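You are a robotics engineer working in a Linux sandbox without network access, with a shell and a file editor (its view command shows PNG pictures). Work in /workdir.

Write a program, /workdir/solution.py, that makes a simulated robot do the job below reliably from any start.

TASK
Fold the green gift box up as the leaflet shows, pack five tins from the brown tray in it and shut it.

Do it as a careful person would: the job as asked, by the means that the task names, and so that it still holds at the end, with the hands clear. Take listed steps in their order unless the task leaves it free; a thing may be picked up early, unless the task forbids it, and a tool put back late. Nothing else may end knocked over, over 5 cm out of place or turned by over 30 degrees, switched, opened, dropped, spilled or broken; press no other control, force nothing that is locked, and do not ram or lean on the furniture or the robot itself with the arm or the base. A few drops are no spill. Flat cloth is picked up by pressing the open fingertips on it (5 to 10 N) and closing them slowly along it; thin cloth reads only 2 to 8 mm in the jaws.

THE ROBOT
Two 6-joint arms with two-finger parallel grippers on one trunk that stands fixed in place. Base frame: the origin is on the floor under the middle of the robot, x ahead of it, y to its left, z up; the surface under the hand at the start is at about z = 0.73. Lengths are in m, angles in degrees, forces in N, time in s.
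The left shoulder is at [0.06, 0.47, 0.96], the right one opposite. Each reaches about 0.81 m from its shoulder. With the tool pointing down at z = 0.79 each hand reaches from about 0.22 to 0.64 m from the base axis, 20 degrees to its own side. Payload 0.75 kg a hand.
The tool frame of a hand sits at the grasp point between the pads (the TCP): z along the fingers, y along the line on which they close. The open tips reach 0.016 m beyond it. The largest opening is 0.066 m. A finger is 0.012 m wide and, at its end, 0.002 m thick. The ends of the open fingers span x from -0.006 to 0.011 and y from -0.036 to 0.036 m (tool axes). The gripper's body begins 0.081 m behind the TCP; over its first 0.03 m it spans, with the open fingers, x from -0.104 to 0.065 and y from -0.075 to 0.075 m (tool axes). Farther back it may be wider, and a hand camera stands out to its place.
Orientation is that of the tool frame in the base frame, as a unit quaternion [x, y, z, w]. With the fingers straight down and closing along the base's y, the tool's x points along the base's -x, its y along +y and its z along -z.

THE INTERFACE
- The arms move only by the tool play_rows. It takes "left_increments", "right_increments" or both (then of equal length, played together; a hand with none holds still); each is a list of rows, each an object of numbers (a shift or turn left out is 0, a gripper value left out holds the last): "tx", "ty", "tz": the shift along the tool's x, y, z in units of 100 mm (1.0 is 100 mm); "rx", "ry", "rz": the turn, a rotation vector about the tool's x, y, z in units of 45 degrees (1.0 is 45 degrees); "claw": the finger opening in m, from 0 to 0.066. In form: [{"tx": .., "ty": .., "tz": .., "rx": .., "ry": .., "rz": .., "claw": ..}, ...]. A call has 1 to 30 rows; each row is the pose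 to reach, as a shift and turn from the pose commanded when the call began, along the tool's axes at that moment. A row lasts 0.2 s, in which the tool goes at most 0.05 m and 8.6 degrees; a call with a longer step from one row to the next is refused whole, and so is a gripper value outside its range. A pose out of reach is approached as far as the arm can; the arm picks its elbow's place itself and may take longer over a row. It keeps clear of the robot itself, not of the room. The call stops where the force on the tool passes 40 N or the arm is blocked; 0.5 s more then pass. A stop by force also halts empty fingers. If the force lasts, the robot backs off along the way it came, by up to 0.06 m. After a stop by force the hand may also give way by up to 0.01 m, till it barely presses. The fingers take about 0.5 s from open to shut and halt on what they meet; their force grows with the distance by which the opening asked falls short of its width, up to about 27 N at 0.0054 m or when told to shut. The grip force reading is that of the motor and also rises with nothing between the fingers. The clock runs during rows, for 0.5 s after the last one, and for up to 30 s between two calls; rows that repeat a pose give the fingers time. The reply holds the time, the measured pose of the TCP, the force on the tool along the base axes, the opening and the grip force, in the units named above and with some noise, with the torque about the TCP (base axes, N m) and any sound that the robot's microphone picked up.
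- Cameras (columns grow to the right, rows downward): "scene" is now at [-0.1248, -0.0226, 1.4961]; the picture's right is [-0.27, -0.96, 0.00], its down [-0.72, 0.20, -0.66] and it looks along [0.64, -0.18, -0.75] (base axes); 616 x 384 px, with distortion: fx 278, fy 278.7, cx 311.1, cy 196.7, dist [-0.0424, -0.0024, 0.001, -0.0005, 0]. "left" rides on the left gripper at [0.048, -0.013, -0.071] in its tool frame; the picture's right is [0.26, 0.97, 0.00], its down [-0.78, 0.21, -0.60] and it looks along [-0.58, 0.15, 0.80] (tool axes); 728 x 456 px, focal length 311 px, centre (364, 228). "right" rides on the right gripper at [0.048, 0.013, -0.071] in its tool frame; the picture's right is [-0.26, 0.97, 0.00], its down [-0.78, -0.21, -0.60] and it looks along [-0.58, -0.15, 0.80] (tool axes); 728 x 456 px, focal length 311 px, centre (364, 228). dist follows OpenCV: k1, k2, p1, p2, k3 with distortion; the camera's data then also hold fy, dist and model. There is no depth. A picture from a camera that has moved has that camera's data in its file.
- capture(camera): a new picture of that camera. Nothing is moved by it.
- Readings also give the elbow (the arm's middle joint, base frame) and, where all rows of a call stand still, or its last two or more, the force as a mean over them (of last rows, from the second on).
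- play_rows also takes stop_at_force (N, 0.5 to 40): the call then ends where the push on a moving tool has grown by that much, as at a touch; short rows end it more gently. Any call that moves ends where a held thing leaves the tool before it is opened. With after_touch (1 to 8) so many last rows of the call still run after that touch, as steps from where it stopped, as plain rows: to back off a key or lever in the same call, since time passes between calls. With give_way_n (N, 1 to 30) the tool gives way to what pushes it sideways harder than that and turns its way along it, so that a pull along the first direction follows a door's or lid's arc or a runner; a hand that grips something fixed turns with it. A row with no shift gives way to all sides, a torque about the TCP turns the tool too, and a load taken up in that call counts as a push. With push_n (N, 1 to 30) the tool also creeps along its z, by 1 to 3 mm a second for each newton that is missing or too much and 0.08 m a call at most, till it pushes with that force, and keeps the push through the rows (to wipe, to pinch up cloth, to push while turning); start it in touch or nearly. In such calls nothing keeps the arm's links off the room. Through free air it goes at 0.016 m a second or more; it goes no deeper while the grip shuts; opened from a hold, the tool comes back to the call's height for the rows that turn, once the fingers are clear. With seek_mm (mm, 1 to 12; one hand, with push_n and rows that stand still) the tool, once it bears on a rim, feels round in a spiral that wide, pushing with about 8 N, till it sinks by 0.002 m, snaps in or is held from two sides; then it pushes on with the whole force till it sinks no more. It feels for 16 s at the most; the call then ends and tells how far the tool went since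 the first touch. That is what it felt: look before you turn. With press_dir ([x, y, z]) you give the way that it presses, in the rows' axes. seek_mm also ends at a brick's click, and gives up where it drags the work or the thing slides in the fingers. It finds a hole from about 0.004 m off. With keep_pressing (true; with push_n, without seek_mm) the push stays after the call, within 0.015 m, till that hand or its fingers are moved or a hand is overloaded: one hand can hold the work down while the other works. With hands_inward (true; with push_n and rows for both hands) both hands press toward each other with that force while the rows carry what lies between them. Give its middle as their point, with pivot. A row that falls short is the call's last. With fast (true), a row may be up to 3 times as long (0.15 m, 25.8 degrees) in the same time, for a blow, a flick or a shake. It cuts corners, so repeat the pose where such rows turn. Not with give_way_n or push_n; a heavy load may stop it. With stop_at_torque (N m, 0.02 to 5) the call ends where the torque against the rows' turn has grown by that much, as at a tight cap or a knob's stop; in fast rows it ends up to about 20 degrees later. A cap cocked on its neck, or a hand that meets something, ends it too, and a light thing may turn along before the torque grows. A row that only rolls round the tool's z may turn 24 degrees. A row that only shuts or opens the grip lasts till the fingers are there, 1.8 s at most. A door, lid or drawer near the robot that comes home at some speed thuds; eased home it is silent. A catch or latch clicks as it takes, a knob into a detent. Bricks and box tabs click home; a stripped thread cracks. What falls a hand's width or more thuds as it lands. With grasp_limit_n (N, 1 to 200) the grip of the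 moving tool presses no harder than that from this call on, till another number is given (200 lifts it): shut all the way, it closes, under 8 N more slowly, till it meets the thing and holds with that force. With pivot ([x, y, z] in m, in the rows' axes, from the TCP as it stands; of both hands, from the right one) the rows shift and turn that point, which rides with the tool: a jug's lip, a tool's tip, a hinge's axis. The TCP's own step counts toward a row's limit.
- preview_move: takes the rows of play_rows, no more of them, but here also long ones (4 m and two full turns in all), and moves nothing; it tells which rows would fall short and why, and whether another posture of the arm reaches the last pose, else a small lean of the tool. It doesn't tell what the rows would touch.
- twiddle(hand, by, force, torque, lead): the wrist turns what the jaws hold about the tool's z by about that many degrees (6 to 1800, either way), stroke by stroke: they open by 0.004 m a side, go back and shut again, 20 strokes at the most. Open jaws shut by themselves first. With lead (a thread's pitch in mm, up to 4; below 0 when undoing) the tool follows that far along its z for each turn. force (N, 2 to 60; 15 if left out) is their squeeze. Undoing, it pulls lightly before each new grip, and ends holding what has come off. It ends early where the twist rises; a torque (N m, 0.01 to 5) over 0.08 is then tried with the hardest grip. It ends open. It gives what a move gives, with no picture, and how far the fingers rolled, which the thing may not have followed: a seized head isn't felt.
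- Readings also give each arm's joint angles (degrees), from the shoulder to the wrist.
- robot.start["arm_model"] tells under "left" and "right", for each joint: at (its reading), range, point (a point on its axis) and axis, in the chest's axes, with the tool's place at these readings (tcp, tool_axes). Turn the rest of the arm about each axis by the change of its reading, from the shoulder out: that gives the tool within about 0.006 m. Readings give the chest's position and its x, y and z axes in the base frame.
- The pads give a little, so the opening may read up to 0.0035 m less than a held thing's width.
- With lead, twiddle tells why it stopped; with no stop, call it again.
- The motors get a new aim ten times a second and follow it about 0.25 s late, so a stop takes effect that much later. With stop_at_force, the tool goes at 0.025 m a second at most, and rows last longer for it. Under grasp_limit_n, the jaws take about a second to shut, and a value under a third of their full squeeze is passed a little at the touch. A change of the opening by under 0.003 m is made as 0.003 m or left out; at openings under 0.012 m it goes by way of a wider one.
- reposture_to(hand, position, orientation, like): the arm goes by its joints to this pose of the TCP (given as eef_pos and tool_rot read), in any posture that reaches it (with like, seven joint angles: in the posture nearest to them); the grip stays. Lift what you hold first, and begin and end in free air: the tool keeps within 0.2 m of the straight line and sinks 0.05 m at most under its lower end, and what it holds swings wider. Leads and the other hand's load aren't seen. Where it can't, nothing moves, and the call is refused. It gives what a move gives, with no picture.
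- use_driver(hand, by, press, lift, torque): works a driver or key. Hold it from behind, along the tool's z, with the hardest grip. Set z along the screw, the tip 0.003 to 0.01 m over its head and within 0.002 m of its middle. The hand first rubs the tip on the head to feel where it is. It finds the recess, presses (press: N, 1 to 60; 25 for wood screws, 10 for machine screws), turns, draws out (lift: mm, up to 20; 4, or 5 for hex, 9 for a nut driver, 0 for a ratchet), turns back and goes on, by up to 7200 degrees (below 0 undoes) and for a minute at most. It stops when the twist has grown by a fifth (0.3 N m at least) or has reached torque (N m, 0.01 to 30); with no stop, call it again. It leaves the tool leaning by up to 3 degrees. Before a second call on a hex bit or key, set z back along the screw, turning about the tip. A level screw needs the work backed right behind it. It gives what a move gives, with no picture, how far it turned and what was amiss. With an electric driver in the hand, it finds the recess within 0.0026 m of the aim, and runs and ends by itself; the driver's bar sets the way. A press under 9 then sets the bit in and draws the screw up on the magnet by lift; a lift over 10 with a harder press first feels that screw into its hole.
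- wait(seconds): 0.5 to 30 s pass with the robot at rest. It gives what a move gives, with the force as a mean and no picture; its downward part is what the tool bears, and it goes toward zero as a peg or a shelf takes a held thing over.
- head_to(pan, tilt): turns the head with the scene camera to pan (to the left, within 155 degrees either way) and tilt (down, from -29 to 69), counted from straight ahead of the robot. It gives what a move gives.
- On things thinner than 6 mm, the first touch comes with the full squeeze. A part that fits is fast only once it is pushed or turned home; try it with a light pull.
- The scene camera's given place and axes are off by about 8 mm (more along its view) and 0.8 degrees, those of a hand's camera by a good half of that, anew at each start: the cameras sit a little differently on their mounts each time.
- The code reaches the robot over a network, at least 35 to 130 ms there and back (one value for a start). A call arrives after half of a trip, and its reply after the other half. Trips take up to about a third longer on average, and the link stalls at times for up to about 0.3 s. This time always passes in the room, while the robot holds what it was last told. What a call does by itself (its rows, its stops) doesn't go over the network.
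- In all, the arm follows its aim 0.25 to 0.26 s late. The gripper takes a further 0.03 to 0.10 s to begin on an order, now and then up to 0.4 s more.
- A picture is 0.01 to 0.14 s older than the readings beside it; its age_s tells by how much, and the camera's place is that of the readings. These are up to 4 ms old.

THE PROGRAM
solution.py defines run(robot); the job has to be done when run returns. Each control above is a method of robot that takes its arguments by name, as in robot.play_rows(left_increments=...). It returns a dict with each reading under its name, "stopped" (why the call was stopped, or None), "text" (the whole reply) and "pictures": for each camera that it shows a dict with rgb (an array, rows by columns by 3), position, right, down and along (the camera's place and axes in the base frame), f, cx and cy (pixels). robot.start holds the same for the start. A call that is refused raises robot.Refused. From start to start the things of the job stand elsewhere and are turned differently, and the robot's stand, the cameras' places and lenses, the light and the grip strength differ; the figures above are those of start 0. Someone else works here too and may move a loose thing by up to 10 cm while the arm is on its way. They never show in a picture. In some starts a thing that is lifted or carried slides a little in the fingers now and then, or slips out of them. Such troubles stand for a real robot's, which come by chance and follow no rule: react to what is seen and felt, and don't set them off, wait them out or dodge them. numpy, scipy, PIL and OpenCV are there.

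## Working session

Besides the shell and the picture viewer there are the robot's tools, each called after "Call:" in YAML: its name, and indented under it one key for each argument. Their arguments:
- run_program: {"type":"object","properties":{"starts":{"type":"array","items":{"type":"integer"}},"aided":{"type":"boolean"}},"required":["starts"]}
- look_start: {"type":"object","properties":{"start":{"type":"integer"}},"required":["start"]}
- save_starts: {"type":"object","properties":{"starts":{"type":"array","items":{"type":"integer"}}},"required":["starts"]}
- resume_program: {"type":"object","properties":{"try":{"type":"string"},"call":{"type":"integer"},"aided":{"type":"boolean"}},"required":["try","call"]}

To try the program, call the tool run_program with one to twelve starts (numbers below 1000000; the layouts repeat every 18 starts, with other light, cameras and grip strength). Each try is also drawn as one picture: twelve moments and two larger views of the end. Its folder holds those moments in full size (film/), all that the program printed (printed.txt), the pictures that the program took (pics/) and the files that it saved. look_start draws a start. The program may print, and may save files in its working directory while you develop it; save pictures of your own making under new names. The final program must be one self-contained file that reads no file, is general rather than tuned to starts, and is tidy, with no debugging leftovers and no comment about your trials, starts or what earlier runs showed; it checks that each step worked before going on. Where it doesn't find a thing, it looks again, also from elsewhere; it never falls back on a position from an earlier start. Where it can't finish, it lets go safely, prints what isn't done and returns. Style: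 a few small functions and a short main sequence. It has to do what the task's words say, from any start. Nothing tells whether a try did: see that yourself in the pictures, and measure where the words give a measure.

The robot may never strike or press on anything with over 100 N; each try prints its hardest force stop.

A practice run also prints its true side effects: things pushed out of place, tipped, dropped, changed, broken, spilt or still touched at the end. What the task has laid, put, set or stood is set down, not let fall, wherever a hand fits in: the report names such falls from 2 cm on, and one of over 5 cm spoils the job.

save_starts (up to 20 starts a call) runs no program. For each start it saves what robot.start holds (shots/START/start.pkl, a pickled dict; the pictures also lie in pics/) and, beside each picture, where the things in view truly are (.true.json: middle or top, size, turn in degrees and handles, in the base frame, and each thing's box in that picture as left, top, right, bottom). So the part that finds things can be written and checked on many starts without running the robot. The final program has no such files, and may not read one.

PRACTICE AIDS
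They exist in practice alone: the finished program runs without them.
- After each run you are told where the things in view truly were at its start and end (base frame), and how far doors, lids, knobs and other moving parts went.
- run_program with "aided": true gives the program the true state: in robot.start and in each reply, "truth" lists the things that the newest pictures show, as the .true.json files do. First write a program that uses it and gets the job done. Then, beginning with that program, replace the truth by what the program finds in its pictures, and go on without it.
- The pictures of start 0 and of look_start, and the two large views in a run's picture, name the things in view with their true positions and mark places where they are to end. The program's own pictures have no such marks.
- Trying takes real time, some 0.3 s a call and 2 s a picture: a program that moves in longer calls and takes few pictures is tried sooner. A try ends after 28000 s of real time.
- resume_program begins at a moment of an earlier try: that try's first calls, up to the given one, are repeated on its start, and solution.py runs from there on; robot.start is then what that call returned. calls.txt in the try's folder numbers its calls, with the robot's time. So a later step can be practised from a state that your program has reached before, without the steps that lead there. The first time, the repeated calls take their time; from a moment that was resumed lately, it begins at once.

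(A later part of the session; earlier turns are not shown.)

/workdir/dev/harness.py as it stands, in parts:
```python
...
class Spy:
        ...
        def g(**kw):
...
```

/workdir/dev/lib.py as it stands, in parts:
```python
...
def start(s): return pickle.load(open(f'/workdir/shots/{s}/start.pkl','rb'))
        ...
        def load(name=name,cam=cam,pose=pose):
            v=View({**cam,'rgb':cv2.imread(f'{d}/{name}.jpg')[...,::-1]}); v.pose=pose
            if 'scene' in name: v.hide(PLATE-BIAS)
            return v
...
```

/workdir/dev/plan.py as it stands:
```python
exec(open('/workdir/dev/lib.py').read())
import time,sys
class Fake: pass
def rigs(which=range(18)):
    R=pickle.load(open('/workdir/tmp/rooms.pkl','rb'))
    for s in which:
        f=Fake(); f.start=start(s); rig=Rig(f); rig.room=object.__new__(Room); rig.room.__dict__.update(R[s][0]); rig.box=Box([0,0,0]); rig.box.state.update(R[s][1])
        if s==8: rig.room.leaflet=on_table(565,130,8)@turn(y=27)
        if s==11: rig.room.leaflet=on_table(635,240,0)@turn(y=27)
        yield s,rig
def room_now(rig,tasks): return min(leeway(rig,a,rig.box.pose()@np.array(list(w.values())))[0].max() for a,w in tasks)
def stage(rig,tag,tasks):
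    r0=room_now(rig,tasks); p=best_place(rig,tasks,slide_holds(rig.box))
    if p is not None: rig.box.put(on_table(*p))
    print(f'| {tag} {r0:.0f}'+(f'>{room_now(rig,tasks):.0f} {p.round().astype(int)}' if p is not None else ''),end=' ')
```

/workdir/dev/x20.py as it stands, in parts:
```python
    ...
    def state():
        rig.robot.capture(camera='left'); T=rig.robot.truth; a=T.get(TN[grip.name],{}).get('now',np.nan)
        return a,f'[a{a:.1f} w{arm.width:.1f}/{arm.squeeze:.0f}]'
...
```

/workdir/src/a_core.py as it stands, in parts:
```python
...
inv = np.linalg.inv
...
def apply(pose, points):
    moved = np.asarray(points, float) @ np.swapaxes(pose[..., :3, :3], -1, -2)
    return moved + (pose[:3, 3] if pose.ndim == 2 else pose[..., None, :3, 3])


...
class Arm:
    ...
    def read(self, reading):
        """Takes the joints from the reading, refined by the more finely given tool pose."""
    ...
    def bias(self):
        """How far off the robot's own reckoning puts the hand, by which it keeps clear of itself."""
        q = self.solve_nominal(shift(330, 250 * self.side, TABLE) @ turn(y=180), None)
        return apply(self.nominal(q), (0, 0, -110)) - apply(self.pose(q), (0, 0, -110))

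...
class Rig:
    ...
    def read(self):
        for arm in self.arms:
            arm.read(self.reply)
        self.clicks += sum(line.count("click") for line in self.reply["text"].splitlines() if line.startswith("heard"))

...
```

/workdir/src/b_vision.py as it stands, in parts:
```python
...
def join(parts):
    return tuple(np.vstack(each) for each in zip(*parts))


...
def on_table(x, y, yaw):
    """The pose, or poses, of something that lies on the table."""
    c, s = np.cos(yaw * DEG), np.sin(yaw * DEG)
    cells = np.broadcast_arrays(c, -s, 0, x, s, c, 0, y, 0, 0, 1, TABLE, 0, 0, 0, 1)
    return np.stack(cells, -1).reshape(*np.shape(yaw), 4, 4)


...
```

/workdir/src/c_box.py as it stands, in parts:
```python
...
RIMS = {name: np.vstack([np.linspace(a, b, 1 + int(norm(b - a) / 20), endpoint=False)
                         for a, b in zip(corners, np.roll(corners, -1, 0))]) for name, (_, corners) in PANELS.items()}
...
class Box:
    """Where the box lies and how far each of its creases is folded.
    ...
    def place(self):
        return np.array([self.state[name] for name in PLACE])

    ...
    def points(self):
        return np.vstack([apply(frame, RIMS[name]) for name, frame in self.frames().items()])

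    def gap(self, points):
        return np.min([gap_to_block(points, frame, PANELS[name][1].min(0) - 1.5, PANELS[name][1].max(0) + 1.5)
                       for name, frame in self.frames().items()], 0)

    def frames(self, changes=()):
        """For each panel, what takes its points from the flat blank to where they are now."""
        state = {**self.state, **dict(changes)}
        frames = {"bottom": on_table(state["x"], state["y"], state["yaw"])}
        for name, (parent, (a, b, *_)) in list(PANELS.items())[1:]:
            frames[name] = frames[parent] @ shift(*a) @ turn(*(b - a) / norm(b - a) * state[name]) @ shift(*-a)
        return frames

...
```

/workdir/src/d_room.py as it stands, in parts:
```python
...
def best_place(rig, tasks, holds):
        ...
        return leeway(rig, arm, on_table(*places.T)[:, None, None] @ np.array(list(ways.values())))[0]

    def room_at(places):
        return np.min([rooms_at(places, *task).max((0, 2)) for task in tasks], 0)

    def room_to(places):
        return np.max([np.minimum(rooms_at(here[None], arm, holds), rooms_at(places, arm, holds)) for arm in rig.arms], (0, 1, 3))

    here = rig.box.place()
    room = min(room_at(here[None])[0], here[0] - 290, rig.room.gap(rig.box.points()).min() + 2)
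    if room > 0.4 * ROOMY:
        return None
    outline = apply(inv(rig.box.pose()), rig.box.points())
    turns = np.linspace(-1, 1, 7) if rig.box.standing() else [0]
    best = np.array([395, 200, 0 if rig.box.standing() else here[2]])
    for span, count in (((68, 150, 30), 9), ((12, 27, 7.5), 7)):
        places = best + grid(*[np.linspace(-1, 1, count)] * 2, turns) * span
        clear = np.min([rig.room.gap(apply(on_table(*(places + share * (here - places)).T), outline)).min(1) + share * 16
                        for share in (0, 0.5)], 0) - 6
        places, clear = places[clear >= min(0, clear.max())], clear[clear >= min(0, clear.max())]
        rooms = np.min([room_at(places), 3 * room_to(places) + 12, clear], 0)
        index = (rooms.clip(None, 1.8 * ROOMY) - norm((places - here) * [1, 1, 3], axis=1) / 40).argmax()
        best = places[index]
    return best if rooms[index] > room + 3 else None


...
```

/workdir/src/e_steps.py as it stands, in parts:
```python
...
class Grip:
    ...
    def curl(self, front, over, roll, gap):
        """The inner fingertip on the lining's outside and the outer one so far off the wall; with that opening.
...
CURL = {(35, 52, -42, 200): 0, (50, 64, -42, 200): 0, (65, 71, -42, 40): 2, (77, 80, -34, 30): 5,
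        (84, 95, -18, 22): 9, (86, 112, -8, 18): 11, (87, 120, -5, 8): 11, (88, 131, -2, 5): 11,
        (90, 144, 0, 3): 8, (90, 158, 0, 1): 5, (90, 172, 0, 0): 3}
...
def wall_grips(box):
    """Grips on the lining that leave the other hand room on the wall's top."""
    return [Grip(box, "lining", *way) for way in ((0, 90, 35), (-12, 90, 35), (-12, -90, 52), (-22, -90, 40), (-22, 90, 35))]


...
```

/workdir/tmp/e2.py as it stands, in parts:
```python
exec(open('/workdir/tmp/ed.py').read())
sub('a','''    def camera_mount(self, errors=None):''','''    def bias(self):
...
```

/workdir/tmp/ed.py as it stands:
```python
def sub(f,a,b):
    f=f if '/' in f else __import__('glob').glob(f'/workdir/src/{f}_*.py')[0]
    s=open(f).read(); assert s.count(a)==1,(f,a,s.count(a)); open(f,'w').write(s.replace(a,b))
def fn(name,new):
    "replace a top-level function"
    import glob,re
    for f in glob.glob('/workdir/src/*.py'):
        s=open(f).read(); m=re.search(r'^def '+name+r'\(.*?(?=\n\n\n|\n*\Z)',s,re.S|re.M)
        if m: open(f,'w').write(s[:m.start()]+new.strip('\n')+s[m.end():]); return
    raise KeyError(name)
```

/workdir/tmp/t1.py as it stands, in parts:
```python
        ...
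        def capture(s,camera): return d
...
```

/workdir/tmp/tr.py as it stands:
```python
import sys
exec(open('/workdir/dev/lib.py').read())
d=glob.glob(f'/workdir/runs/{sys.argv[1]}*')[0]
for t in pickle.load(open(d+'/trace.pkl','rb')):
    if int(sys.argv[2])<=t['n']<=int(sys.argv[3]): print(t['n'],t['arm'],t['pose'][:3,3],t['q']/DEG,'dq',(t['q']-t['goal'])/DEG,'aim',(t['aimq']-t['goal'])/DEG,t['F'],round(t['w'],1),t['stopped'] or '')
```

```bash
cd /workdir && python3 - <<'E'
exec(open('tmp/ed.py').read())
sub('c','''        return np.vstack([apply(frame, RIMS[name]) for name, frame in self.frames().items()])
''','''        """Points that outline the room the box takes; once its flap is up, with the way of the lid."""
        backs = [self.state["back"], *(range(10, 60, 12) if self.state["flap"] > 60 else ())]
        return np.vstack([apply(frame, RIMS[name]) for back in backs for name, frame in self.frames({"back": back}).items()])
''')
sub('d','rig.room.gap(rig.box.points()).min() + 2)','rig.room.gap(rig.box.points(), bias).min() + 2)')
sub('d','    here = rig.box.place()\n','    here, bias = rig.box.place(), rig.left.bias()\n')
sub('d','outline)).min(1) + share * 16','outline), bias).min(1) + share * 16')
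E
cat tmp/t3.py; cat tmp/t11.py; cat > tmp/t25.py <<'E'
exec(open('/workdir/tmp/t11.py').read().split('\nif ')[0].split('\nfor ')[0])
E
```

```text
exec(open('/workdir/dev/plan.py').read())
out={}
for s,rig in rigs(map(int,sys.argv[1:])):
    t=time.time(); print(s,end=' '); B=rig.box; L,R=rig.arms
    def panel(n,to): stage(rig,n[0]+n.split()[-1][0],[(L,bend_ways(B,n)),(L,pinch_ways(B,n))]); B.state[n]=to
    for n in sorted(SIDES,key=lambda n:-room_for(rig,L,bend_ways(B,n))): panel(n,82)
    for n in EARS: stage(rig,'e',[(R,FRONT_HOLDS),(L,ear_ways(B,n))]); B.state[n]=80
    panel('lining',54)
    stage(rig,'curl',[(L,INSIDE_HOLDS),(R,curl_ways(B)),(L,CREST_PRESSES)])
    L.q=L.solve(parked(L)); R.q=R.solve(parked(R)); g,q=choose(rig,R,sparing(rig,R,curl_ways(B),CREST_PRESSES)); R.q=R.solve(B.pose()@g.clamp(17),q); R.width=9
    print('crest',round(room_for(rig,L,CREST_PRESSES,False)),choose(rig,L,CREST_PRESSES)[0],end=' '); R.q=R.solve(parked(R))
    B.state.update(front=90,rim=90,lining=90)
    for n in ('far wing','near wing','flap'): panel(n,92)
    stage(rig,'back',[(R,BOTTOM_HOLDS),(L,back_ways(B))])
    def both(a,b):
        w,q=choose(rig,R,a); R.q=R.solve(B.pose()@a[w][1],q); r=leeway(rig,L,B.pose()@np.array(list(b.values())),False)[0].max(); R.q=R.solve(parked(R)); print(f'({r:.0f})',end=' ')
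    L.q=L.solve(parked(L))
    try: both(BOTTOM_HOLDS,back_ways(B))
    except Exception as e: print(e,end='')
    B.state['back']=40
    stage(rig,'lid',[(R,RIM_HOLDS),(L,lid_ways(B))]); both(RIM_HOLDS,lid_ways(B))
    print(round(time.time()-t))
exec(open('/workdir/dev/lib.py').read())
def load(run,mark):
    st=pickle.load(open(glob.glob(f'/workdir/runs/{run}')[0]+f'/state_{mark}.pkl','rb'))
    rig=object.__new__(Rig); rig.arms=[object.__new__(Arm),object.__new__(Arm)]; rig.left,rig.right=rig.arms
    for a,d in zip(rig.arms,st['arms']): a.__dict__.update(d)
    for k,v in st['rig'].items():
        if isinstance(v,tuple) and len(v)==3 and isinstance(v[0],str):
            o=object.__new__(globals()[v[1]]); o.__dict__.update(v[2]); v=o
        setattr(rig,k,v)
    return rig
if __name__=='__main__':
  for s in (0,13,3):
    rig=load(f'055_start{s}','ears')
    for a in rig.arms:
        q=a.solve(hand(350,100*a.side,TABLE+20,0)); print(a.name,apply(a.nominal(q),(0,0,-120))-apply(a.pose(q),(0,0,-120)))
    for place in ((316,52,7),(380,150,0))[:2 if s==0 else 0]:
        rig.box.state.update(zip(PLACE,place)); print(place)
        for g,w in curl_ways(rig.box).items():
            room,first=leeway(rig,rig.right,rig.box.pose()@np.array([w]))
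            q=rig.right.solve(rig.box.pose()@g.clamp(17))
            if q is None: continue
            rig.right.q=q; rig.right.width=9
            r=leeway(rig,rig.left,rig.box.pose()@np.array(list(CREST_PRESSES.values())),alone=False)[0].max(0).reshape(3,4,2,2)
            print(room.max().round(),'by lean 22,12,30,36: u50',r[:,:,0].max((0,2)).round(),'u68',r[:,:,1].max((0,2)).round(),'by aside',r[:,0,1].round().tolist())
```

```bash
cd /workdir && export OMP_NUM_THREADS=1 OPENBLAS_NUM_THREADS=1; (python3 tmp/t3.py 5 7 9 0 1 2 3 4 6 > tmp/o1.txt 2>&1 & python3 tmp/t3.py 8 10 11 12 13 14 15 16 17 > tmp/o2.txt 2>&1; wait); cat tmp/o1.txt tmp/o2.txt | sed -E 's/^([0-9]+) .*(back.*)/\1 \2/'
```

```text
5 back -108>5 [315 107 -32] (24) | lid 7 (29) 11
7 back -103>7 [315 107   7] (15) | lid 19 (13) 13
9 back -133>4 [315 125   5] (18) | lid 18 (15) 7
0 back 0>13 [319  60  -8] (11) | lid 22 (20) 13
1 back -98>11 [319  78   8] (15) | lid 21 (15) 15
2 back -30>13 [353  50  -8] (7) | lid 20 (20) 17
3 back -22>17 [319  23 -18] (18) | lid 14 (20) 16
4 back -103>12 [315  78   5] (16) | lid 22 (17) 14
6 back -22>17 [319  23 -18] (18) | lid 14 (20) 17
8 back -22>16 [353  23 -13] (7) | lid 18 (18) 15
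10 back -50>16 [327  32 -15] (7) | lid 16 (21) 14
11 back -103>9 [344  88  12] (13) | lid 21 (19) 14
12 back -22>6 [361  88 -10] (9) | lid 20 (14) 11
13 back -22>17 [319  23 -18] (18) | lid 14 (20) 16
14 back -20>16 [327  23 -15] (7) | lid 17 (20) 15
15 back 4>17 [319  23 -18] (18) | lid 14 (20) 14
16 back 0>15 [323  50  -8] (9) | lid 22 (20) 12
17 back -22>15 [323  41 -10] (7) | lid 20 (20) 19
```

```bash
cd /workdir && sed -n '/MARK ears/,/MARK front/p' runs/068_start2/printed.txt | grep -v ' sq ' | sed 's/(the readings.*//' | cut -c1-130 | sed -n '8,125p'
```

```text
.  267 roll   [[-9.7, 45.0], [-4.6, 42.2]] w 5.8 g 32.7 F [ 6 -4 -2] 
 272 see [328. 231.   1.] lining=51/51 near front ear=97/83
SLIDE [327.7 231.5   0.9] -> [340. 116.  35.]
. choose left 2  room 23.0 [-0. 54. 63.]
 275 see [327. 231.   1.] near front ear=97/83
.  276 in     [[-11.6, 32.1], [5.8, 35.3]] w 17.7 g 0.0 F [1 0 4] 
 282 see [339. 116.  34.] near front ear=97/83
. choose left 0 (0, 10, -105, -50) room 12.0 [ 61. -25. -39.]
 286 see [339. 116.  34.] near front ear=96/83
. choose right 0  room 12.0 [-14.  42.  35.]
 293 see [338. 117.  34.] near front ear=96/83
.  294 in     [[-34.0, 21.7], [-8.2, 27.7]] w 26.4 g 0.0 F [-6 -7  4] 
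. choose left 6 (68, -86.5, 70, 20, 48) room 19.0 [ -18.   41. -132.]
.  341 crest  [66, -83, 54, 0, 3, 1] w 3.1 g 0.0 F [-4  3 17] 
.  345 top    [-38, -85, 23, 0, -1, 2] w 8.3 g 21.9 F [-3 -5 15] 
.  346 top    [-38, -85, 23, 0, -1, 2] w 8.3 g 21.5 F [-3 -5 20] 
.  347 top    [-38, -85, 23, 0, -1, 2] w 8.3 g 21.6 F [-4 -6 20] 
.  348 top    [-38, -85, 23, 0, -1, 2] w 8.3 g 21.9 F [ 0  2 24] 
.  349 top    [-38, -85, 23, 0, -1, 2] w 8.3 g 21.3 F [-4 -8 15] 
.  356 crest  [70, -88, 58, 3, 1, 6] w 3.9 g 0.6 F [-2  4 20] 
.  360 top    [-35, -92, 26, -4, -8, -11] w 8.5 g 21.7 F [-1 -5  0] 
.  361 top    [-36, -93, 23, -6, -9, -15] w 8.5 g 22.2 F [5 5 5] 
.  362 top    [-36, -93, 23, -6, -9, -15] w 8.5 g 21.4 F [4 6 4] 
.  363 top    [-36, -93, 23, -6, -9, -15] w 8.5 g 22.2 F [4 4 7] 
.  364 top    [-36, -93, 23, -6, -10, -15] w 8.7 g 22.1 F [ 2 -1 -2] 
.  371 crest  [72, -83, 60, 6, 0, 8] w 3.7 g 0.0 F [ 0  4 21] 
.  375 top    [-32, -85, 38, -7, -1, -9] w 8.3 g 21.2 F [2 4 2] 
.  376 top    [-35, -88, 29, -10, -4, -18] w 8.5 g 21.6 F [ 2  7 -2] 
.  377 top    [-35, -88, 29, -10, -4, -18] w 8.5 g 22.2 F [3 6 0] 
.  378 top    [-38, -89, 25, -13, -5, -22] w 8.7 g 22.2 F [4 9 2] 
.  379 top    [-38, -89, 25, -13, -5, -23] w 8.7 g 21.9 F [-3 -5 -2] 
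.  386 crest  [69, -95, 67, 3, -3, 14] w 4.1 g 1.4 F [-3  6 27] 
.  388 top    [-29, -91, 37, -8, -7, -16] w 8.5 g 22.1 F [-1  1  2] 
.  389 top    [-32, -93, 29, -11, -9, -24] w 8.3 g 21.4 F [2 2 0] 
.  390 top    [-32, -94, 29, -11, -9, -24] w 8.3 g 21.0 F [1 1 0] 
.  391 top    [-34, -95, 25, -12, -11, -28] w 8.3 g 20.9 F [4 7 6] 
.  392 top    [-34, -95, 25, -12, -11, -28] w 8.3 g 21.4 F [ 0 -3 -6] 
ATTEMPT FAILED 394 the left arm: stopped in row 3 (right hand): the force on the tool passed its limit at 40 N 
.  398 crest  [67, -86, 57, 1, 0, 4] w 3.2 g 0.0 F [-2  4 18] 
.  402 top    [-28, -89, 25, -4, -5, -8] w 8.3 g 21.6 F [4 7 7] 
.  403 top    [-28, -89, 25, -4, -5, -8] w 8.3 g 21.5 F [ 3  2 10] 
.  404 top    [-28, -89, 25, -4, -5, -8] w 8.3 g 20.9 F [ 2  3 11] 
.  405 top    [-28, -89, 25, -4, -5, -8] w 8.3 g 21.3 F [ 5  8 15] 
.  406 top    [-28, -89, 25, -4, -5, -8] w 8.3 g 21.0 F [ 1 -1  5] 
Setback: the tabs do not click
411 back [0.348, 0.117, 0.754] 32.0 1 FW=90 IW=113 LBE=83 LFE=90 LS=88 RBE=83 RFE=90 RS=88 WT=67
 418 see [358. 121.  32.] err [ 2.5 -1.   0.3] mis [0.6] front=59/nan lining=107/nan
. choose left 12 (135, 15) room 31.0 [ 12.  65. 130.]
 421 see [356. 123.  32.] front=55/52 rim=6/36 lining=107/75 near front ear=97/84
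. choose left 0 (0, 10, 75, 45) room 11.0 [-94.  24. -58.]
 425 see [357. 123.  32.] rim=5/36 lining=106/75 near front ear=95/84
. choose right 0  room 10.0 [-15.  44.  37.]
 432 see [358. 122.  32.] rim=6/36 lining=107/75 near front ear=95/84
Setback: the right arm: stopped in row 1 (right hand): the force on the tool passed its limit at 40 N 
440 back [0.35, 0.116, 0.731] 31.0 0 FW=84 IW=80 LBE=83 LFE=119 LS=92 RBE=83 RS=92 WT=32
 447 see [358. 126.  31.] err [ 3.  -0.8  0.1] mis [0.6] front=59/nan lining=108/nan
. choose left 12 (135, 15) room 32.0 [ 12.  65. 131.]
 450 see [356. 128.  31.] front=55/52 rim=5/33 lining=101/78 near front ear=96/84
. choose left 0 (0, 10, 75, 45) room 12.0 [-94.  25. -58.]
 454 see [356. 127.  31.] rim=7/33 lining=103/78 near front ear=98/84
. choose right 0  room 9.0 [-15.  44.  38.]
 461 see [356. 127.  31.] rim=8/33 lining=104/78 near front ear=98/84
Setback: the right arm: stopped in row 1 (right hand): the force on the tool passed its limit at 40 N 
474 back [0.352, 0.124, 0.731] 32.0 0 FW=87 IW=99 LBE=83 LFE=89 LS=82 RBE=83 RS=92 WT=10
 481 see [357. 138.  32.] err [ 2.6 -1.3 -0.3] mis [0.6] front=56/nan lining=100/nan
. choose left 12 (135, 15) room 32.0 [ 12.  64. 131.]
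 484 see [355. 141.  32.] front=54/52 rim=7/16 lining=84/79 near front ear=96/83
. choose left 1 (0, 10, 75, 45) room 13.0 [-95.  26. -56.]
 488 see [355. 140.  32.] lining=86/79 near front ear=96/83
. choose right 0  room 7.0 [-15.  46.  37.]
 495 see [355. 140.  32.] err [-0.4  2.4  0.3] mis [2.6] rim=9/16 lining=86/79 near front ear=96/83
. choose left 6 (68, -86.5, 70, 20, 48) room 19.0 [ -20.   43. -125.]
.  521 crest  [67, -83, 55, 0, 4, 2] w 2.6 g 0.1 F [-5  5 17] 
.  525 top    [-35, -85, 24, 0, -1, 3] w 8.7 g 8.8 F [-1 -4  8] 
.  526 top    [-35, -85, 23, 0, -1, 1] w 8.8 g 9.6 F [ 6 12 12] 
   !! 527 heard: click, click
.  527 top    [-37, -85, 21, -2, -1, -1] w 9.4 g 8.0 F [ 0  0 10] 
.  528 top    [-42, -86, 12, -7, -3, -9] w 9.5 g 5.7 F [4 8 8] 
.  529 top    [-42, -87, 12, -7, -3, -10] w 8.3 g 33.1 F [-3 -5  2] 
534 back [0.351, 0.132, 0.732] 31.0 0 FW=90 IW=100 LBE=83 LFE=90 LS=89 RBE=83 RFE=90 RS=89 WT=81
 541 see [359. 138.  31.] front=87/nan
MARK front call 541 t 910.7
```

```bash
cd /workdir && python3 tmp/tr.py 068_start2 306 338 | sed -E 's/\] \[[^]]*\] dq/] dq/; s/aim \[[^]]*\]//; s/stopped in //; s/\(the readings.*//' | cut -c1-170; for s in 0 1 4 5 6 7 8 10 11 13 14; do echo "$s: $(sed -n '/MARK ears/,/MARK front/p' runs/068_start$s/printed.txt | grep -E 'crest| top |click|back \[' | sed -E 's/^\. +[0-9]+ //; s/ F \[.*//; s/ +/ /g; s/back \[.*FW/FW/; s/LBE.*WT/WT/' | tr '\n' '|' | sed -E 's/top \[[-0-9]+, [-0-9]+, ([-0-9]+),[^]]*\] w [0-9.]+/z\1/g' | cut -c1-260)"; done
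```

```text
306 right [369.9  -1.4 790.7] dq [-0.4 -0.   0.3  0.3 -0.  -0. ]  [-5.1, -6.9, 4.9] 57.6 
307 right [360.3   9.2 780.4] dq [-0.3  0.5  0.2 -0.4  0.1  0.1]  [-0.1, -3.3, 0.2] 62.7 
308 right [359.1  10.7 780.6] dq [-0.1  0.5  0.1 -0.5 -0.1  0.3]  [0.8, -1.7, -3.7] 62.6 
309 right [357.9  16.9 788.2] dq [ 0.5  0.  -0.6 -1.4  0.   1.4]  [0.4, -0.5, -5.5] 62.6 
310 right [352.7  21.8 783.1] dq [ 0.3 -0.1  0.2 -0.7 -0.2  1. ]  [-5.1, -7.7, 6.4] 58.8 
311 right [346.6  31.1 782.1] dq [ 0.9 -0.3 -0.4  0.2  0.   0.8]  [-2.2, -3.9, 9.4] 51.9 
312 right [346.7  31.3 781.9] dq [ 0.9 -0.2 -0.5 -0.1  0.1  0.9]  [-2.8, 0.4, 11.1] 52.0 
313 right [347.1  30.4 781.8] dq [ 0.9 -0.2 -0.8 -0.2  0.7  1.1]  [-4.7, -0.1, 12.1] 52.4 
314 right [345.2  33.5 782.3] dq [ 0.7 -0.8 -0.3  0.3  0.6  0.6]  [-8.6, -3.7, 17.3] 43.5 
315 right [345.4  33.2 782.1] dq [ 0.7 -0.7 -0.4 -0.   0.6  0.8]  [-7.7, -0.9, 19.6] 43.3 
316 right [345.3  33.2 781.5] dq [ 0.7 -0.6 -0.5  0.1  0.7  0.6]  [-9.8, 0.0, 21.0] 43.3 
317 right [345.3  34.6 779.7] dq [ 0.7 -1.  -0.5  0.5  0.7  0.3]  [-15.4, -9.9, 25.0] 37.9 
318 right [345.4  34.6 779.2] dq [ 0.7 -0.9 -0.5  0.5  0.7  0.1]  [-17.5, -7.9, 25.3] 37.9 
319 right [345.5  34.6 778.7] dq [ 0.7 -0.8 -0.6  0.4  0.7  0.1]  [-16.3, -6.2, 24.4] 37.7 
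320 right [358.7  23.  759.6] dq [-1.   0.2  0.1 -0.  -0.6 -0.2]  [-12.1, -5.8, 9.5] 28.9 
321 right [359.   22.9 759.1] dq [-0.9  0.4 -0.3 -0.2 -0.   0.2]  [-10.8, -4.7, 8.7] 28.7 
322 right [358.9  23.1 759.1] dq [-0.9  0.4 -0.3 -0.4 -0.   0.4]  [-4.9, -0.4, 6.6] 28.6 
323 right [357.9  25.4 758.5] dq [-0.6  0.1 -0.7 -0.   0.3 -0. ]  [-5.8, -2.3, 8.6] 21.9 
324 right [358.   25.8 758.4] dq [-0.5  0.1 -0.6 -0.6  0.1  0.5]  [-0.9, 4.7, 8.0] 21.9 
325 right [357.5  25.5 757.7] dq [-0.5  0.1 -0.4 -0.5 -0.   0.6]  [-1.8, -0.7, 5.2] 22.3 
326 right [357.7  24.9 757.2] dq [-0.2 -0.1 -0.7 -0.5  0.5  0.4]  [0.0, 4.6, 13.2] 15.1 
327 right [357.8  24.3 756.6] dq [-0.3 -0.1 -0.5 -0.5  0.3  0.2]  [2.0, 5.8, 8.5] 14.5 
328 right [357.9  24.2 756.5] dq [-0.2 -0.1 -0.5 -0.5  0.3  0.4]  [2.7, 4.7, 8.4] 14.3 
329 right [358.8  22.9 755. ] dq [-0.2 -0.3 -0.7 -0.3  0.8  0.1]  [4.7, 7.6, 11.5] 10.0 
330 right [359.   21.8 754.2] dq [-0.2 -0.3 -0.6 -0.7  0.8  0.4]  [6.2, 7.4, 11.8] 8.8 
331 right [359.2  21.4 753.8] dq [-0.3 -0.3 -0.5 -0.7  0.6  0.4]  [8.0, 7.5, 9.0] 8.2 
332 left [334.5 131.4 801.5] dq [0.2 0.4 0.4 0.1 0.1 0.2]  [3.7, -3.9, -8.1] 19.7 
333 left [346.3 123.5 856.2] dq [ 0.1  0.4  0.2  1.2  0.8 -0.4]  [4.7, -4.4, -8.0] 3.6 
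335 left [436.7  98.9 880.7] dq [-0.   0.3  0.8  0.4  0.1 -0. ]  [4.5, -3.3, -4.1] 3.6 
336 left [426.4 106.7 810. ] dq [ 0.1  0.4  0.2 -0.2  0.2  0.1]  [-6.3, 5.7, 2.6] 3.6 
337 left [440.   86.3 786.9] dq [ 0.1  0.3  1.  -0.1 -0.2  0.3]  [-6.7, 6.5, 2.2] 3.6 
338 left [443.1  83.  790.4] dq [ 0.   0.4  0.2  0.1 -0.  -0. ]  [0.7, -1.3, -6.3] 3.6 
0: crest [66, -82, 53, -1, 5, 0] w 1.9 g 0.1|z12 g 8.0|z9 g 7.5|z9 g 7.5|z3 g 5.5|z3 g 27.1|crest [66, -83, 48, -1, 6, -6] w 2.6 g 0.0|crest [69, -82, 56, 2, 1, 2] w 2.6 g 0.0| !! 401 heard: click, click|z20 g 7.2|z12 g 7.5|z12 g 7.6|z11 g 7.5|z11 g 26.9|411 FW=9
1: crest [67, -82, 55, 0, 4, 3] w 2.3 g 0.1| !! 342 heard: click, click|z14 g 9.7|z6 g 6.1|z6 g 5.8|z4 g 6.7|z4 g 32.9|351 FW=90 IW=91 WT=90|
4: crest [64, -78, 44, -2, 7, -9] w 2.9 g 0.1|crest [67, -91, 60, 0, -2, 7] w 2.5 g 0.0|z16 g 8.9|z9 g 9.4|z8 g 5.5| !! 346 heard: click, click|z8 g 5.9|z7 g 25.2|352 FW=90 IW=89 WT=92|
5: crest [66, -83, 53, 0, 3, 1] w 3.4 g 0.0| !! 379 heard: click, click|z14 g 7.8|z4 g 5.6|z4 g 6.1|z4 g 6.1|z4 g 32.9|388 FW=89 IW=93 LFE=90 LS=89 RBE=83 RFE=90 RS=89 WT=86|
6: crest [65, -81, 54, -2, 5, 0] w 2.0 g 0.2|z24 g 21.5|z24 g 21.2|z24 g 21.5|z24 g 21.4|z24 g 21.4|crest [66, -88, 57, 0, 1, 4] w 2.6 g 0.6|z33 g 8.6|z32 g 9.7|z31 g 6.7|z27 g 8.2|z28 g 30.1|crest [65, -83, 54, -2, 0, 1] w 2.5 g 0.0|361 FW=85 IW=72 WT=45|405 FW=
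7: crest [67, -85, 57, 0, 1, 4] w 1.8 g 0.0| !! 359 heard: click, click|z18 g 7.7|z11 g 8.6|z7 g 5.4|z5 g 6.1|z5 g 26.8|368 FW=89 IW=94 WT=85|
8: crest [66, -83, 54, -1, 3, 1] w 1.4 g 0.1|z24 g 18.8|z24 g 18.3|z24 g 18.8|z23 g 19.3|z23 g 18.7| !! 342 heard: click, click|crest [67, -89, 59, 1, 0, 6] w 2.8 g 0.5|z37 g 7.3|z37 g 7.9|z36 g 7.9|z32 g 5.4|z32 g 24.9|359 FW=90 IW=99 WT=82|
10: crest [66, -82, 54, -1, 4, 1] w 2.9 g 0.0|z25 g 25.1|z25 g 25.6|z24 g 24.8| !! 360 heard: click, click|z5 g 5.6|z5 g 33.3|366 FW=90 IW=89 WT=91|
11: crest [65, -84, 56, -2, 2, 3] w 3.0 g 0.0| !! 332 heard: click, click|z12 g 9.1|z10 g 10.0|z4 g 6.1|z4 g 6.4|z4 g 33.3|341 FW=90 IW=90 WT=90|
13: crest [64, -82, 53, -3, 4, 0] w 2.7 g 0.1|z18 g 8.7| !! 371 heard: click, click|z17 g 9.5|z17 g 6.7|z11 g 5.9|z10 g 33.4|379 FW=90 IW=91 WT=89|
14: crest [66, -82, 53, -1, 4, 1] w 3.2 g 0.0|z22 g 23.6|z22 g 23.8|z22 g 23.8|z22 g 24.0|z21 g 23.9|crest [68, -89, 59, 2, 0, 6] w 4.1 g 0.3|z22 g 8.2| !! 434 heard: click, click|z20 g 8.4|z20 g 8.0|z14 g 6.0|z14 g 32.8|442 FW=90 IW=99 WT=81|
```

```bash
cd /workdir && cat > solution.py <<'E'
def run(robot):
    def go(tag, rows, **o):
        r = robot.play_rows(right_increments=rows, **o)
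        print(tag, r['right_width'], r['right_finger_force'], r['right_eef_pos'], r['stopped'], [l for l in r['text'].split('\n') if not l.startswith(('left_','right_','chest','head','time'))])
    print(robot.start['right_width'], robot.start['right_finger_force'])
    robot.capture(camera='right')
    go('lim8', [{'tx':0}]*3, grasp_limit_n=8)
    go('lim8 claw0', [{'tx':0,'claw':0}]*3, grasp_limit_n=8)
    go('lim6', [{'tx':0}]*3, grasp_limit_n=6)
    go('lim200', [{'tx':0}]*3, grasp_limit_n=200)
    go('lim6', [{'tx':0}]*3, grasp_limit_n=6)
E
```

```text
(no output)
```

Call:
resume_program:
  try: "068_start2"
  call: 344

```text
start 2: the program ran to its end; ended at 603 s after 6 calls; force stops 0; side effects: tea box front is still touched; tea box roll is still touched; tea box inner is still touched; picture: runs/069_start2/film.png
truly, at the start (base frame, m): green gift box middle [0.305, 0.266, 0.731], turned 18.0 degrees; tin middle [0.3, -0.11, 0.749], turned 88.0 degrees; green gift box inside top [0.304, 0.267, 0.733], turned 18.0 degrees; tin middle [0.367, -0.215, 0.749], turned 13.0 degrees; tin middle [0.364, -0.143, 0.749], turned 38.0 degrees; tin middle [0.239, -0.148, 0.749], turned 113.0 degrees; tin middle [0.303, -0.181, 0.749], turned 63.0 degrees; green gift box wall top middle [0.35, 0.128, 0.731], turned to -0.0 degrees (shut 90.0, open 0.0); green gift box front wall middle [0.341, 0.155, 0.731], turned to -0.0 degrees (shut 90.0, open 0.0); green gift box inner wall middle [0.358, 0.101, 0.731], turned to 0.0 degrees (shut 90.0, open 0.0); green gift box left front ear middle [0.235, 0.119, 0.731], turned to -0.0 degrees (shut 90.0, open 0.0); green gift box right front ear middle [0.447, 0.188, 0.731], turned to -0.0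 degrees (shut 90.0, open 0.0); brown tray middle [0.317, -0.154, 0.737], turned 63.0 degrees; green gift box left side middle [0.199, 0.231, 0.731], turned to 0.0 degrees (shut 90.0, open 0.0); green gift box right side middle [0.411, 0.3, 0.731], turned to 0.0 degrees (shut 90.0, open 0.0); green gift box back wall middle [0.269, 0.377, 0.731], turned to -0.0 degrees (shut 90.0, open 0.0)
truly, at the end (base frame, m): green gift box middle [0.33, 0.106, 0.732], turned 33.0 degrees; tin middle [0.3, -0.11, 0.749], turned 88.0 degrees; green gift box inside top [0.329, 0.107, 0.734], turned 33.0 degrees; tin middle [0.367, -0.215, 0.749], turned 13.0 degrees; tin middle [0.364, -0.143, 0.749], turned 38.0 degrees; tin middle [0.239, -0.148, 0.749], turned 113.0 degrees; tin middle [0.303, -0.181, 0.749], turned 63.0 degrees; green gift box left front ear middle [0.33, 0.001, 0.756], turned to 89.8 degrees (shut 90.0, open 0.0); green gift box inner wall middle [0.376, 0.034, 0.76], turned to 114.8 degrees (shut 90.0, open 0.0); green gift box front wall middle [0.379, 0.029, 0.757], turned to 90.2 degrees (shut 90.0, open 0.0); green gift box wall top middle [0.378, 0.031, 0.783], turned to 65.0 degrees (shut 90.0, open 0.0); green gift box right front ear middle [0.425, 0.062, 0.756], turned to 89.8 degrees (shut 90.0, open 0.0); green gift box right side middle [0.402, 0.152, 0.758], turned to 90.7 degrees (shut 90.0, open 0.0); green gift box left side middle [0.257, 0.059, 0.758], turned to 90.7 degrees (shut 90.0, open 0.0); green gift box right back ear middle [0.329, 0.214, 0.758], turned to 83.2 degrees (shut 90.0, open 0.0); brown tray middle [0.317, -0.154, 0.737], turned 63.0 degrees
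truly, parts that move: green gift box wall top turns from 90 (shut) to 0 (open) degrees: -0 at the start, -1.1 to 65 on the way, 65 at the end; green gift box front wall turns from 90 (shut) to 0 (open) degrees: -0 at the start, -0.2 to 91.3 on the way, 90.2 at the end; green gift box inner wall turns from 90 (shut) to 0 (open) degrees: 0 at the start, 0 to 137.9 on the way, 114.8 at the end; green gift box left front ear turns from 90 (shut) to 0 (open) degrees: -0 at the start, -0.4 to 139.9 on the way, 89.8 at the end; green gift box right front ear turns from 90 (shut) to 0 (open) degrees: -0 at the start, -0.6 to 139.4 on the way, 89.8 at the end; green gift box left side turns from 90 (shut) to 0 (open) degrees: 0 at the start, 0 to 134.1 on the way, 90.7 at the end; green gift box right side turns from 90 (shut) to 0 (open) degrees: 0 at the start, 0 to 132.7 on the way, 90.7 at the end; green gift box back wall turns from 90 (shut) to 0 (open) degrees: -0 at the start, -0.8 to 0.4 on the way, -0 at the end
0.0083 21.0
lim8 0.0083 21.1 [0.3482, 0.0094, 0.7689] None ["right joints allow a turn about the tool's z of: [130.0, -210.0]"]
lim8 claw0 0.0083 20.7 [0.3481, 0.0093, 0.7688] None ["right joints allow a turn about the tool's z of: [130.0, -210.0]"]
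lim6 0.0083 20.9 [0.3481, 0.0093, 0.7688] None ["right joints allow a turn about the tool's z of: [130.0, -210.0]"]
lim200 0.0083 21.3 [0.348, 0.0093, 0.7687] None ["right joints allow a turn about the tool's z of: [130.0, -210.0]"]
lim6 0.0083 20.7 [0.348, 0.0092, 0.7686] None ["right joints allow a turn about the tool's z of: [130.0, -210.0]"]
```

```bash
cd /workdir && cat > solution.py <<'E'
def run(robot):
    def go(tag, rows, **o):
        r = robot.play_rows(right_increments=rows, **o)
        print(tag, r['right_width'], r['right_finger_force'], r['right_eef_pos'], r['stopped'], [l for l in r['text'].split('\n') if not l.startswith(('left','right','chest','head','time'))])
    for c in (0.0035,0.007,0.0105):
        go(f'claw{c}', [{'tx':0,'claw':c}]*3, grasp_limit_n=200)
    go('lim8 claw0', [{'tx':0,'claw':0}]*3, grasp_limit_n=8)
    go('lim6', [{'tx':0}]*3, grasp_limit_n=6)
    go('lim200', [{'tx':0}]*3, grasp_limit_n=200)
    go('lim6', [{'tx':0}]*3, grasp_limit_n=6)
    go('open', [{'tx':0,'claw':0.012}]*3)
    go('lim6 claw0', [{'tx':0,'claw':0}]*3, grasp_limit_n=6)
E
```

```text
(no output)
```

Call:
resume_program:
  try: "068_start2"
  call: 344

```text
start 2: the program ran to its end; ended at 610 s after 9 calls; force stops 0; side effects: tea box front is still touched; tea box roll is still touched; tea box inner is still touched; picture: runs/070_start2/film.png
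truly, at the start (base frame, m): green gift box middle [0.305, 0.266, 0.731], turned 18.0 degrees; tin middle [0.3, -0.11, 0.749], turned 88.0 degrees; green gift box inside top [0.304, 0.267, 0.733], turned 18.0 degrees; tin middle [0.367, -0.215, 0.749], turned 13.0 degrees; tin middle [0.364, -0.143, 0.749], turned 38.0 degrees; tin middle [0.239, -0.148, 0.749], turned 113.0 degrees; tin middle [0.303, -0.181, 0.749], turned 63.0 degrees; green gift box wall top middle [0.35, 0.128, 0.731], turned to -0.0 degrees (shut 90.0, open 0.0); green gift box front wall middle [0.341, 0.155, 0.731], turned to -0.0 degrees (shut 90.0, open 0.0); green gift box inner wall middle [0.358, 0.101, 0.731], turned to 0.0 degrees (shut 90.0, open 0.0); green gift box left front ear middle [0.235, 0.119, 0.731], turned to -0.0 degrees (shut 90.0, open 0.0); green gift box right front ear middle [0.447, 0.188, 0.731], turned to -0.0 degrees (shut 90.0, open 0.0); brown tray middle [0.317, -0.154, 0.737], turned 63.0 degrees; green gift box left side middle [0.199, 0.231, 0.731], turned to 0.0 degrees (shut 90.0, open 0.0); green gift box right side middle [0.411, 0.3, 0.731], turned to 0.0 degrees (shut 90.0, open 0.0); green gift box back wall middle [0.269, 0.377, 0.731], turned to -0.0 degrees (shut 90.0, open 0.0)
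truly, at the end (base frame, m): green gift box middle [0.33, 0.106, 0.732], turned 33.0 degrees; tin middle [0.3, -0.11, 0.749], turned 88.0 degrees; green gift box inside top [0.329, 0.107, 0.733], turned 33.0 degrees; tin middle [0.367, -0.215, 0.749], turned 13.0 degrees; tin middle [0.364, -0.143, 0.749], turned 38.0 degrees; tin middle [0.239, -0.148, 0.749], turned 113.0 degrees; tin middle [0.303, -0.181, 0.749], turned 63.0 degrees; green gift box left front ear middle [0.329, 0.0, 0.757], turned to 89.6 degrees (shut 90.0, open 0.0); green gift box right front ear middle [0.426, 0.062, 0.757], turned to 89.6 degrees (shut 90.0, open 0.0); green gift box front wall middle [0.38, 0.028, 0.757], turned to 89.6 degrees (shut 90.0, open 0.0); green gift box inner wall middle [0.376, 0.034, 0.758], turned to 98.6 degrees (shut 90.0, open 0.0); green gift box wall top middle [0.378, 0.031, 0.782], turned to 81.9 degrees (shut 90.0, open 0.0); green gift box right side middle [0.404, 0.153, 0.757], turned to 88.8 degrees (shut 90.0, open 0.0); green gift box left side middle [0.257, 0.059, 0.757], turned to 88.8 degrees (shut 90.0, open 0.0); brown tray middle [0.317, -0.154, 0.737], turned 63.0 degrees; green gift box right back ear middle [0.331, 0.215, 0.757], turned to 83.2 degrees (shut 90.0, open 0.0)
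truly, parts that move: green gift box wall top turns from 90 (shut) to 0 (open) degrees: -0 at the start, -0 to 81.9 on the way, 81.9 at the end; green gift box front wall turns from 90 (shut) to 0 (open) degrees: -0 at the start, -0 to 90.4 on the way, 89.6 at the end; green gift box inner wall turns from 90 (shut) to 0 (open) degrees: 0 at the start, 0 to 116.8 on the way, 98.6 at the end; green gift box left front ear turns from 90 (shut) to 0 (open) degrees: -0 at the start, -0 to 89.8 on the way, 89.6 at the end; green gift box right front ear turns from 90 (shut) to 0 (open) degrees: -0 at the start, -0 to 89.8 on the way, 89.6 at the end; green gift box left side turns from 90 (shut) to 0 (open) degrees: 0 at the start, 0 to 90.8 on the way, 88.8 at the end; green gift box right side turns from 90 (shut) to 0 (open) degrees: 0 at the start, 0 to 90.8 on the way, 88.8 at the end; green gift box back wall turns from 90 (shut) to 0 (open) degrees: -0 at the start, -0 to -0 on the way, -0 at the end
claw0.0035 0.0083 21.2 [0.3482, 0.0094, 0.7689] None []
claw0.007 0.0083 20.6 [0.3482, 0.0093, 0.7688] None []
claw0.0105 0.0087 22.5 [0.3367, 0.0025, 0.7514] None []
lim8 claw0 0.0092 10.9 [0.3365, 0.0023, 0.751] None []
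lim6 0.0092 7.0 [0.3365, 0.0023, 0.751] None []
lim200 0.0085 33.1 [0.3365, 0.0022, 0.751] None []
lim6 0.0092 7.3 [0.3365, 0.0021, 0.7509] None []
open 0.0122 0.0 [0.3368, 0.0021, 0.751] None ['heard: click, click']
lim6 claw0 0.0087 19.0 [0.3368, 0.002, 0.751] None []
```

```bash
cd /workdir && cat > tmp/t26.py <<'E'
import sys,re
exec(open('/workdir/dev/lib.py').read())
for d in sum((sorted(glob.glob('/workdir/runs/'+a)) for a in sys.argv[1:]),[]):
    L=open(d+'/printed.txt').read(); 
    if 'crest' not in L: continue
    n1=int(re.search(r'(\d+) crest',L)[1]); pre=L[:L.index(' crest')]
    n0=int(re.findall(r'(\d+) in ',pre)[-1]); place=[float(x) for x in re.findall(r'see \[([^\]]*)\]',pre)[-1].split()]
    ch=re.findall(r'choose right (\d+)',pre)[-1]
    B=inv(on_table(*place)); T=[t for t in pickle.load(open(d+'/trace.pkl','rb')) if n0<t['n']<n1 and t['arm']=='right']
    k=max(i for i,t in enumerate(T) if t['w']>48); out=[]
    for t,nx in zip(T[k:],T[k+1:]+[None]):
        if nx is None or abs(nx['goal']-t['goal']).max()>1e-4:
            tips=apply(B@t['pose'],[(0,t['w']/2,0),(0,-t['w']/2,0)]); tips=tips[np.argsort(-tips[:,1])]
            out.append(f"{tips[0,1]:.0f},{tips[0,2]:.0f}/{tips[1,1]:.0f}")
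    print(d.split('/')[-1],place,ch,' '.join(out))
E
python3 tmp/t26.py '068_*' '060_*'; python3 - <<'E'
exec(open('/workdir/dev/lib.py').read())
b=Box((0,0,0)); g=wall_grips(b)[0]
for st in list(CURL)[4:]:
    p,w=g.curl(*st); tips=apply(p,[(0,w/2,0),(0,-w/2,0)]); tips=tips[np.argsort(-tips[:,1])]; print(f"{tips[0,1]:.0f},{tips[0,2]:.0f}/{tips[1,1]:.0f}",end=' ')
E
```

```text
068_start0 [319.0, 126.0, 20.0] 0 -58,54/-109 -59,47/-99 -62,35/-97 -63,33/-94 -72,27/-94 -79,20/-94 -86,18/-94
068_start1 [316.0, 161.0, 30.0] 0 -58,54/-109 -59,50/-99 -61,43/-96 -66,34/-96 -73,28/-96 -82,22/-96 -83,17/-96 -87,16/-95
068_start10 [382.0, 88.0, 32.0] 0 -51,54/-103 -53,51/-96 -73,28/-107 -70,30/-99 -72,29/-94 -79,29/-94 -86,25/-94
068_start11 [316.0, 155.0, 29.0] 0 -59,55/-110 -60,48/-100 -62,43/-97 -66,36/-97 -73,32/-96 -83,17/-97 -88,16/-96
068_start13 [351.0, 70.0, 24.0] 0 -61,54/-112 -59,46/-99 -60,40/-95 -66,34/-95 -73,29/-96 -80,20/-97 -80,20/-92 -81,20/-89
068_start14 [340.0, 119.0, 35.0] 0 -52,54/-103 -51,51/-94 -72,28/-107 -69,35/-98 -72,31/-93 -79,26/-93 -84,23/-93
068_start2 [338.0, 117.0, 34.0] 0 -51,56/-103 -52,54/-95 -54,50/-91 -75,29/-104 -76,28/-98 -81,26/-95 -87,24/-95
068_start4 [334.0, 163.0, 32.0] 0 -56,54/-107 -56,51/-96 -63,39/-98 -64,36/-96 -72,30/-97 -76,27/-97 -83,5/-97 -83,4/-97 -90,9/-98
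068_start5 [316.0, 182.0, 26.0] 0 -56,55/-107 -57,51/-97 -61,41/-95 -64,35/-95 -72,30/-95 -80,24/-95 -87,21/-95
068_start6 [362.0, 64.0, 25.0] 0 -55,53/-106 -56,49/-97 -64,32/-100 -66,31/-95 -72,37/-100 -72,36/-94 -72,32/-94 -77,29/-92 -83,25/-91
068_start7 [316.0, 199.0, 22.0] 0 -61,54/-113 -60,47/-100 -62,43/-98 -65,36/-98 -72,33/-97 -80,27/-97 -88,23/-96
068_start8 [352.0, 71.0, 24.0] 0 -51,54/-104 -54,52/-97 -73,27/-108 -68,33/-98 -73,29/-96 -74,28/-96 -80,28/-95 -85,25/-95
060_start1 [316.0, 161.0, 27.0] 0 -54,52/-106 -59,42/-100 -63,39/-99 -65,36/-99 -75,33/-98 -84,17/-99 -86,13/-98 -89,13/-97
060_start12 [386.0, 117.0, 37.0] 0 -52,55/-104 -54,52/-96 -71,29/-106 -68,35/-97 -71,34/-93 -72,33/-93 -72,33/-93 -79,31/-93 -84,27/-92
060_start14 [340.0, 117.0, 35.0] 0 -52,54/-104 -58,44/-99 -67,34/-102 -69,34/-99 -73,32/-95 -74,28/-95 -74,28/-96 -82,27/-96 -87,25/-95
060_start17 [338.0, 120.0, 34.0] 0 -52,55/-104 -54,50/-97 -71,24/-106 -67,33/-97 -71,29/-93 -76,26/-93 -83,23/-93
060_start3 [341.0, 81.0, 24.0] 0 -57,53/-108 -58,49/-99 -67,31/-102 -66,30/-95 -72,30/-94 -73,29/-94 -73,29/-95 -81,27/-94 -86,25/-94
060_start5 [314.0, 182.0, 30.0] 0 -53,54/-105 -55,51/-97 -69,26/-104 -67,32/-97 -74,30/-96 -81,29/-96 -87,26/-96
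060_start9 [316.0, 184.0, 22.0] 0 -55,54/-106 -58,46/-99 -61,42/-97 -65,36/-96 -74,28/-96 -82,22/-96 -82,17/-96 -84,10/-98 -91,9/-99
-61,60/-115 -60,49/-111 -61,43/-101 -63,37/-98 -67,30/-96 -73,24/-94 -80,21/-93 
```

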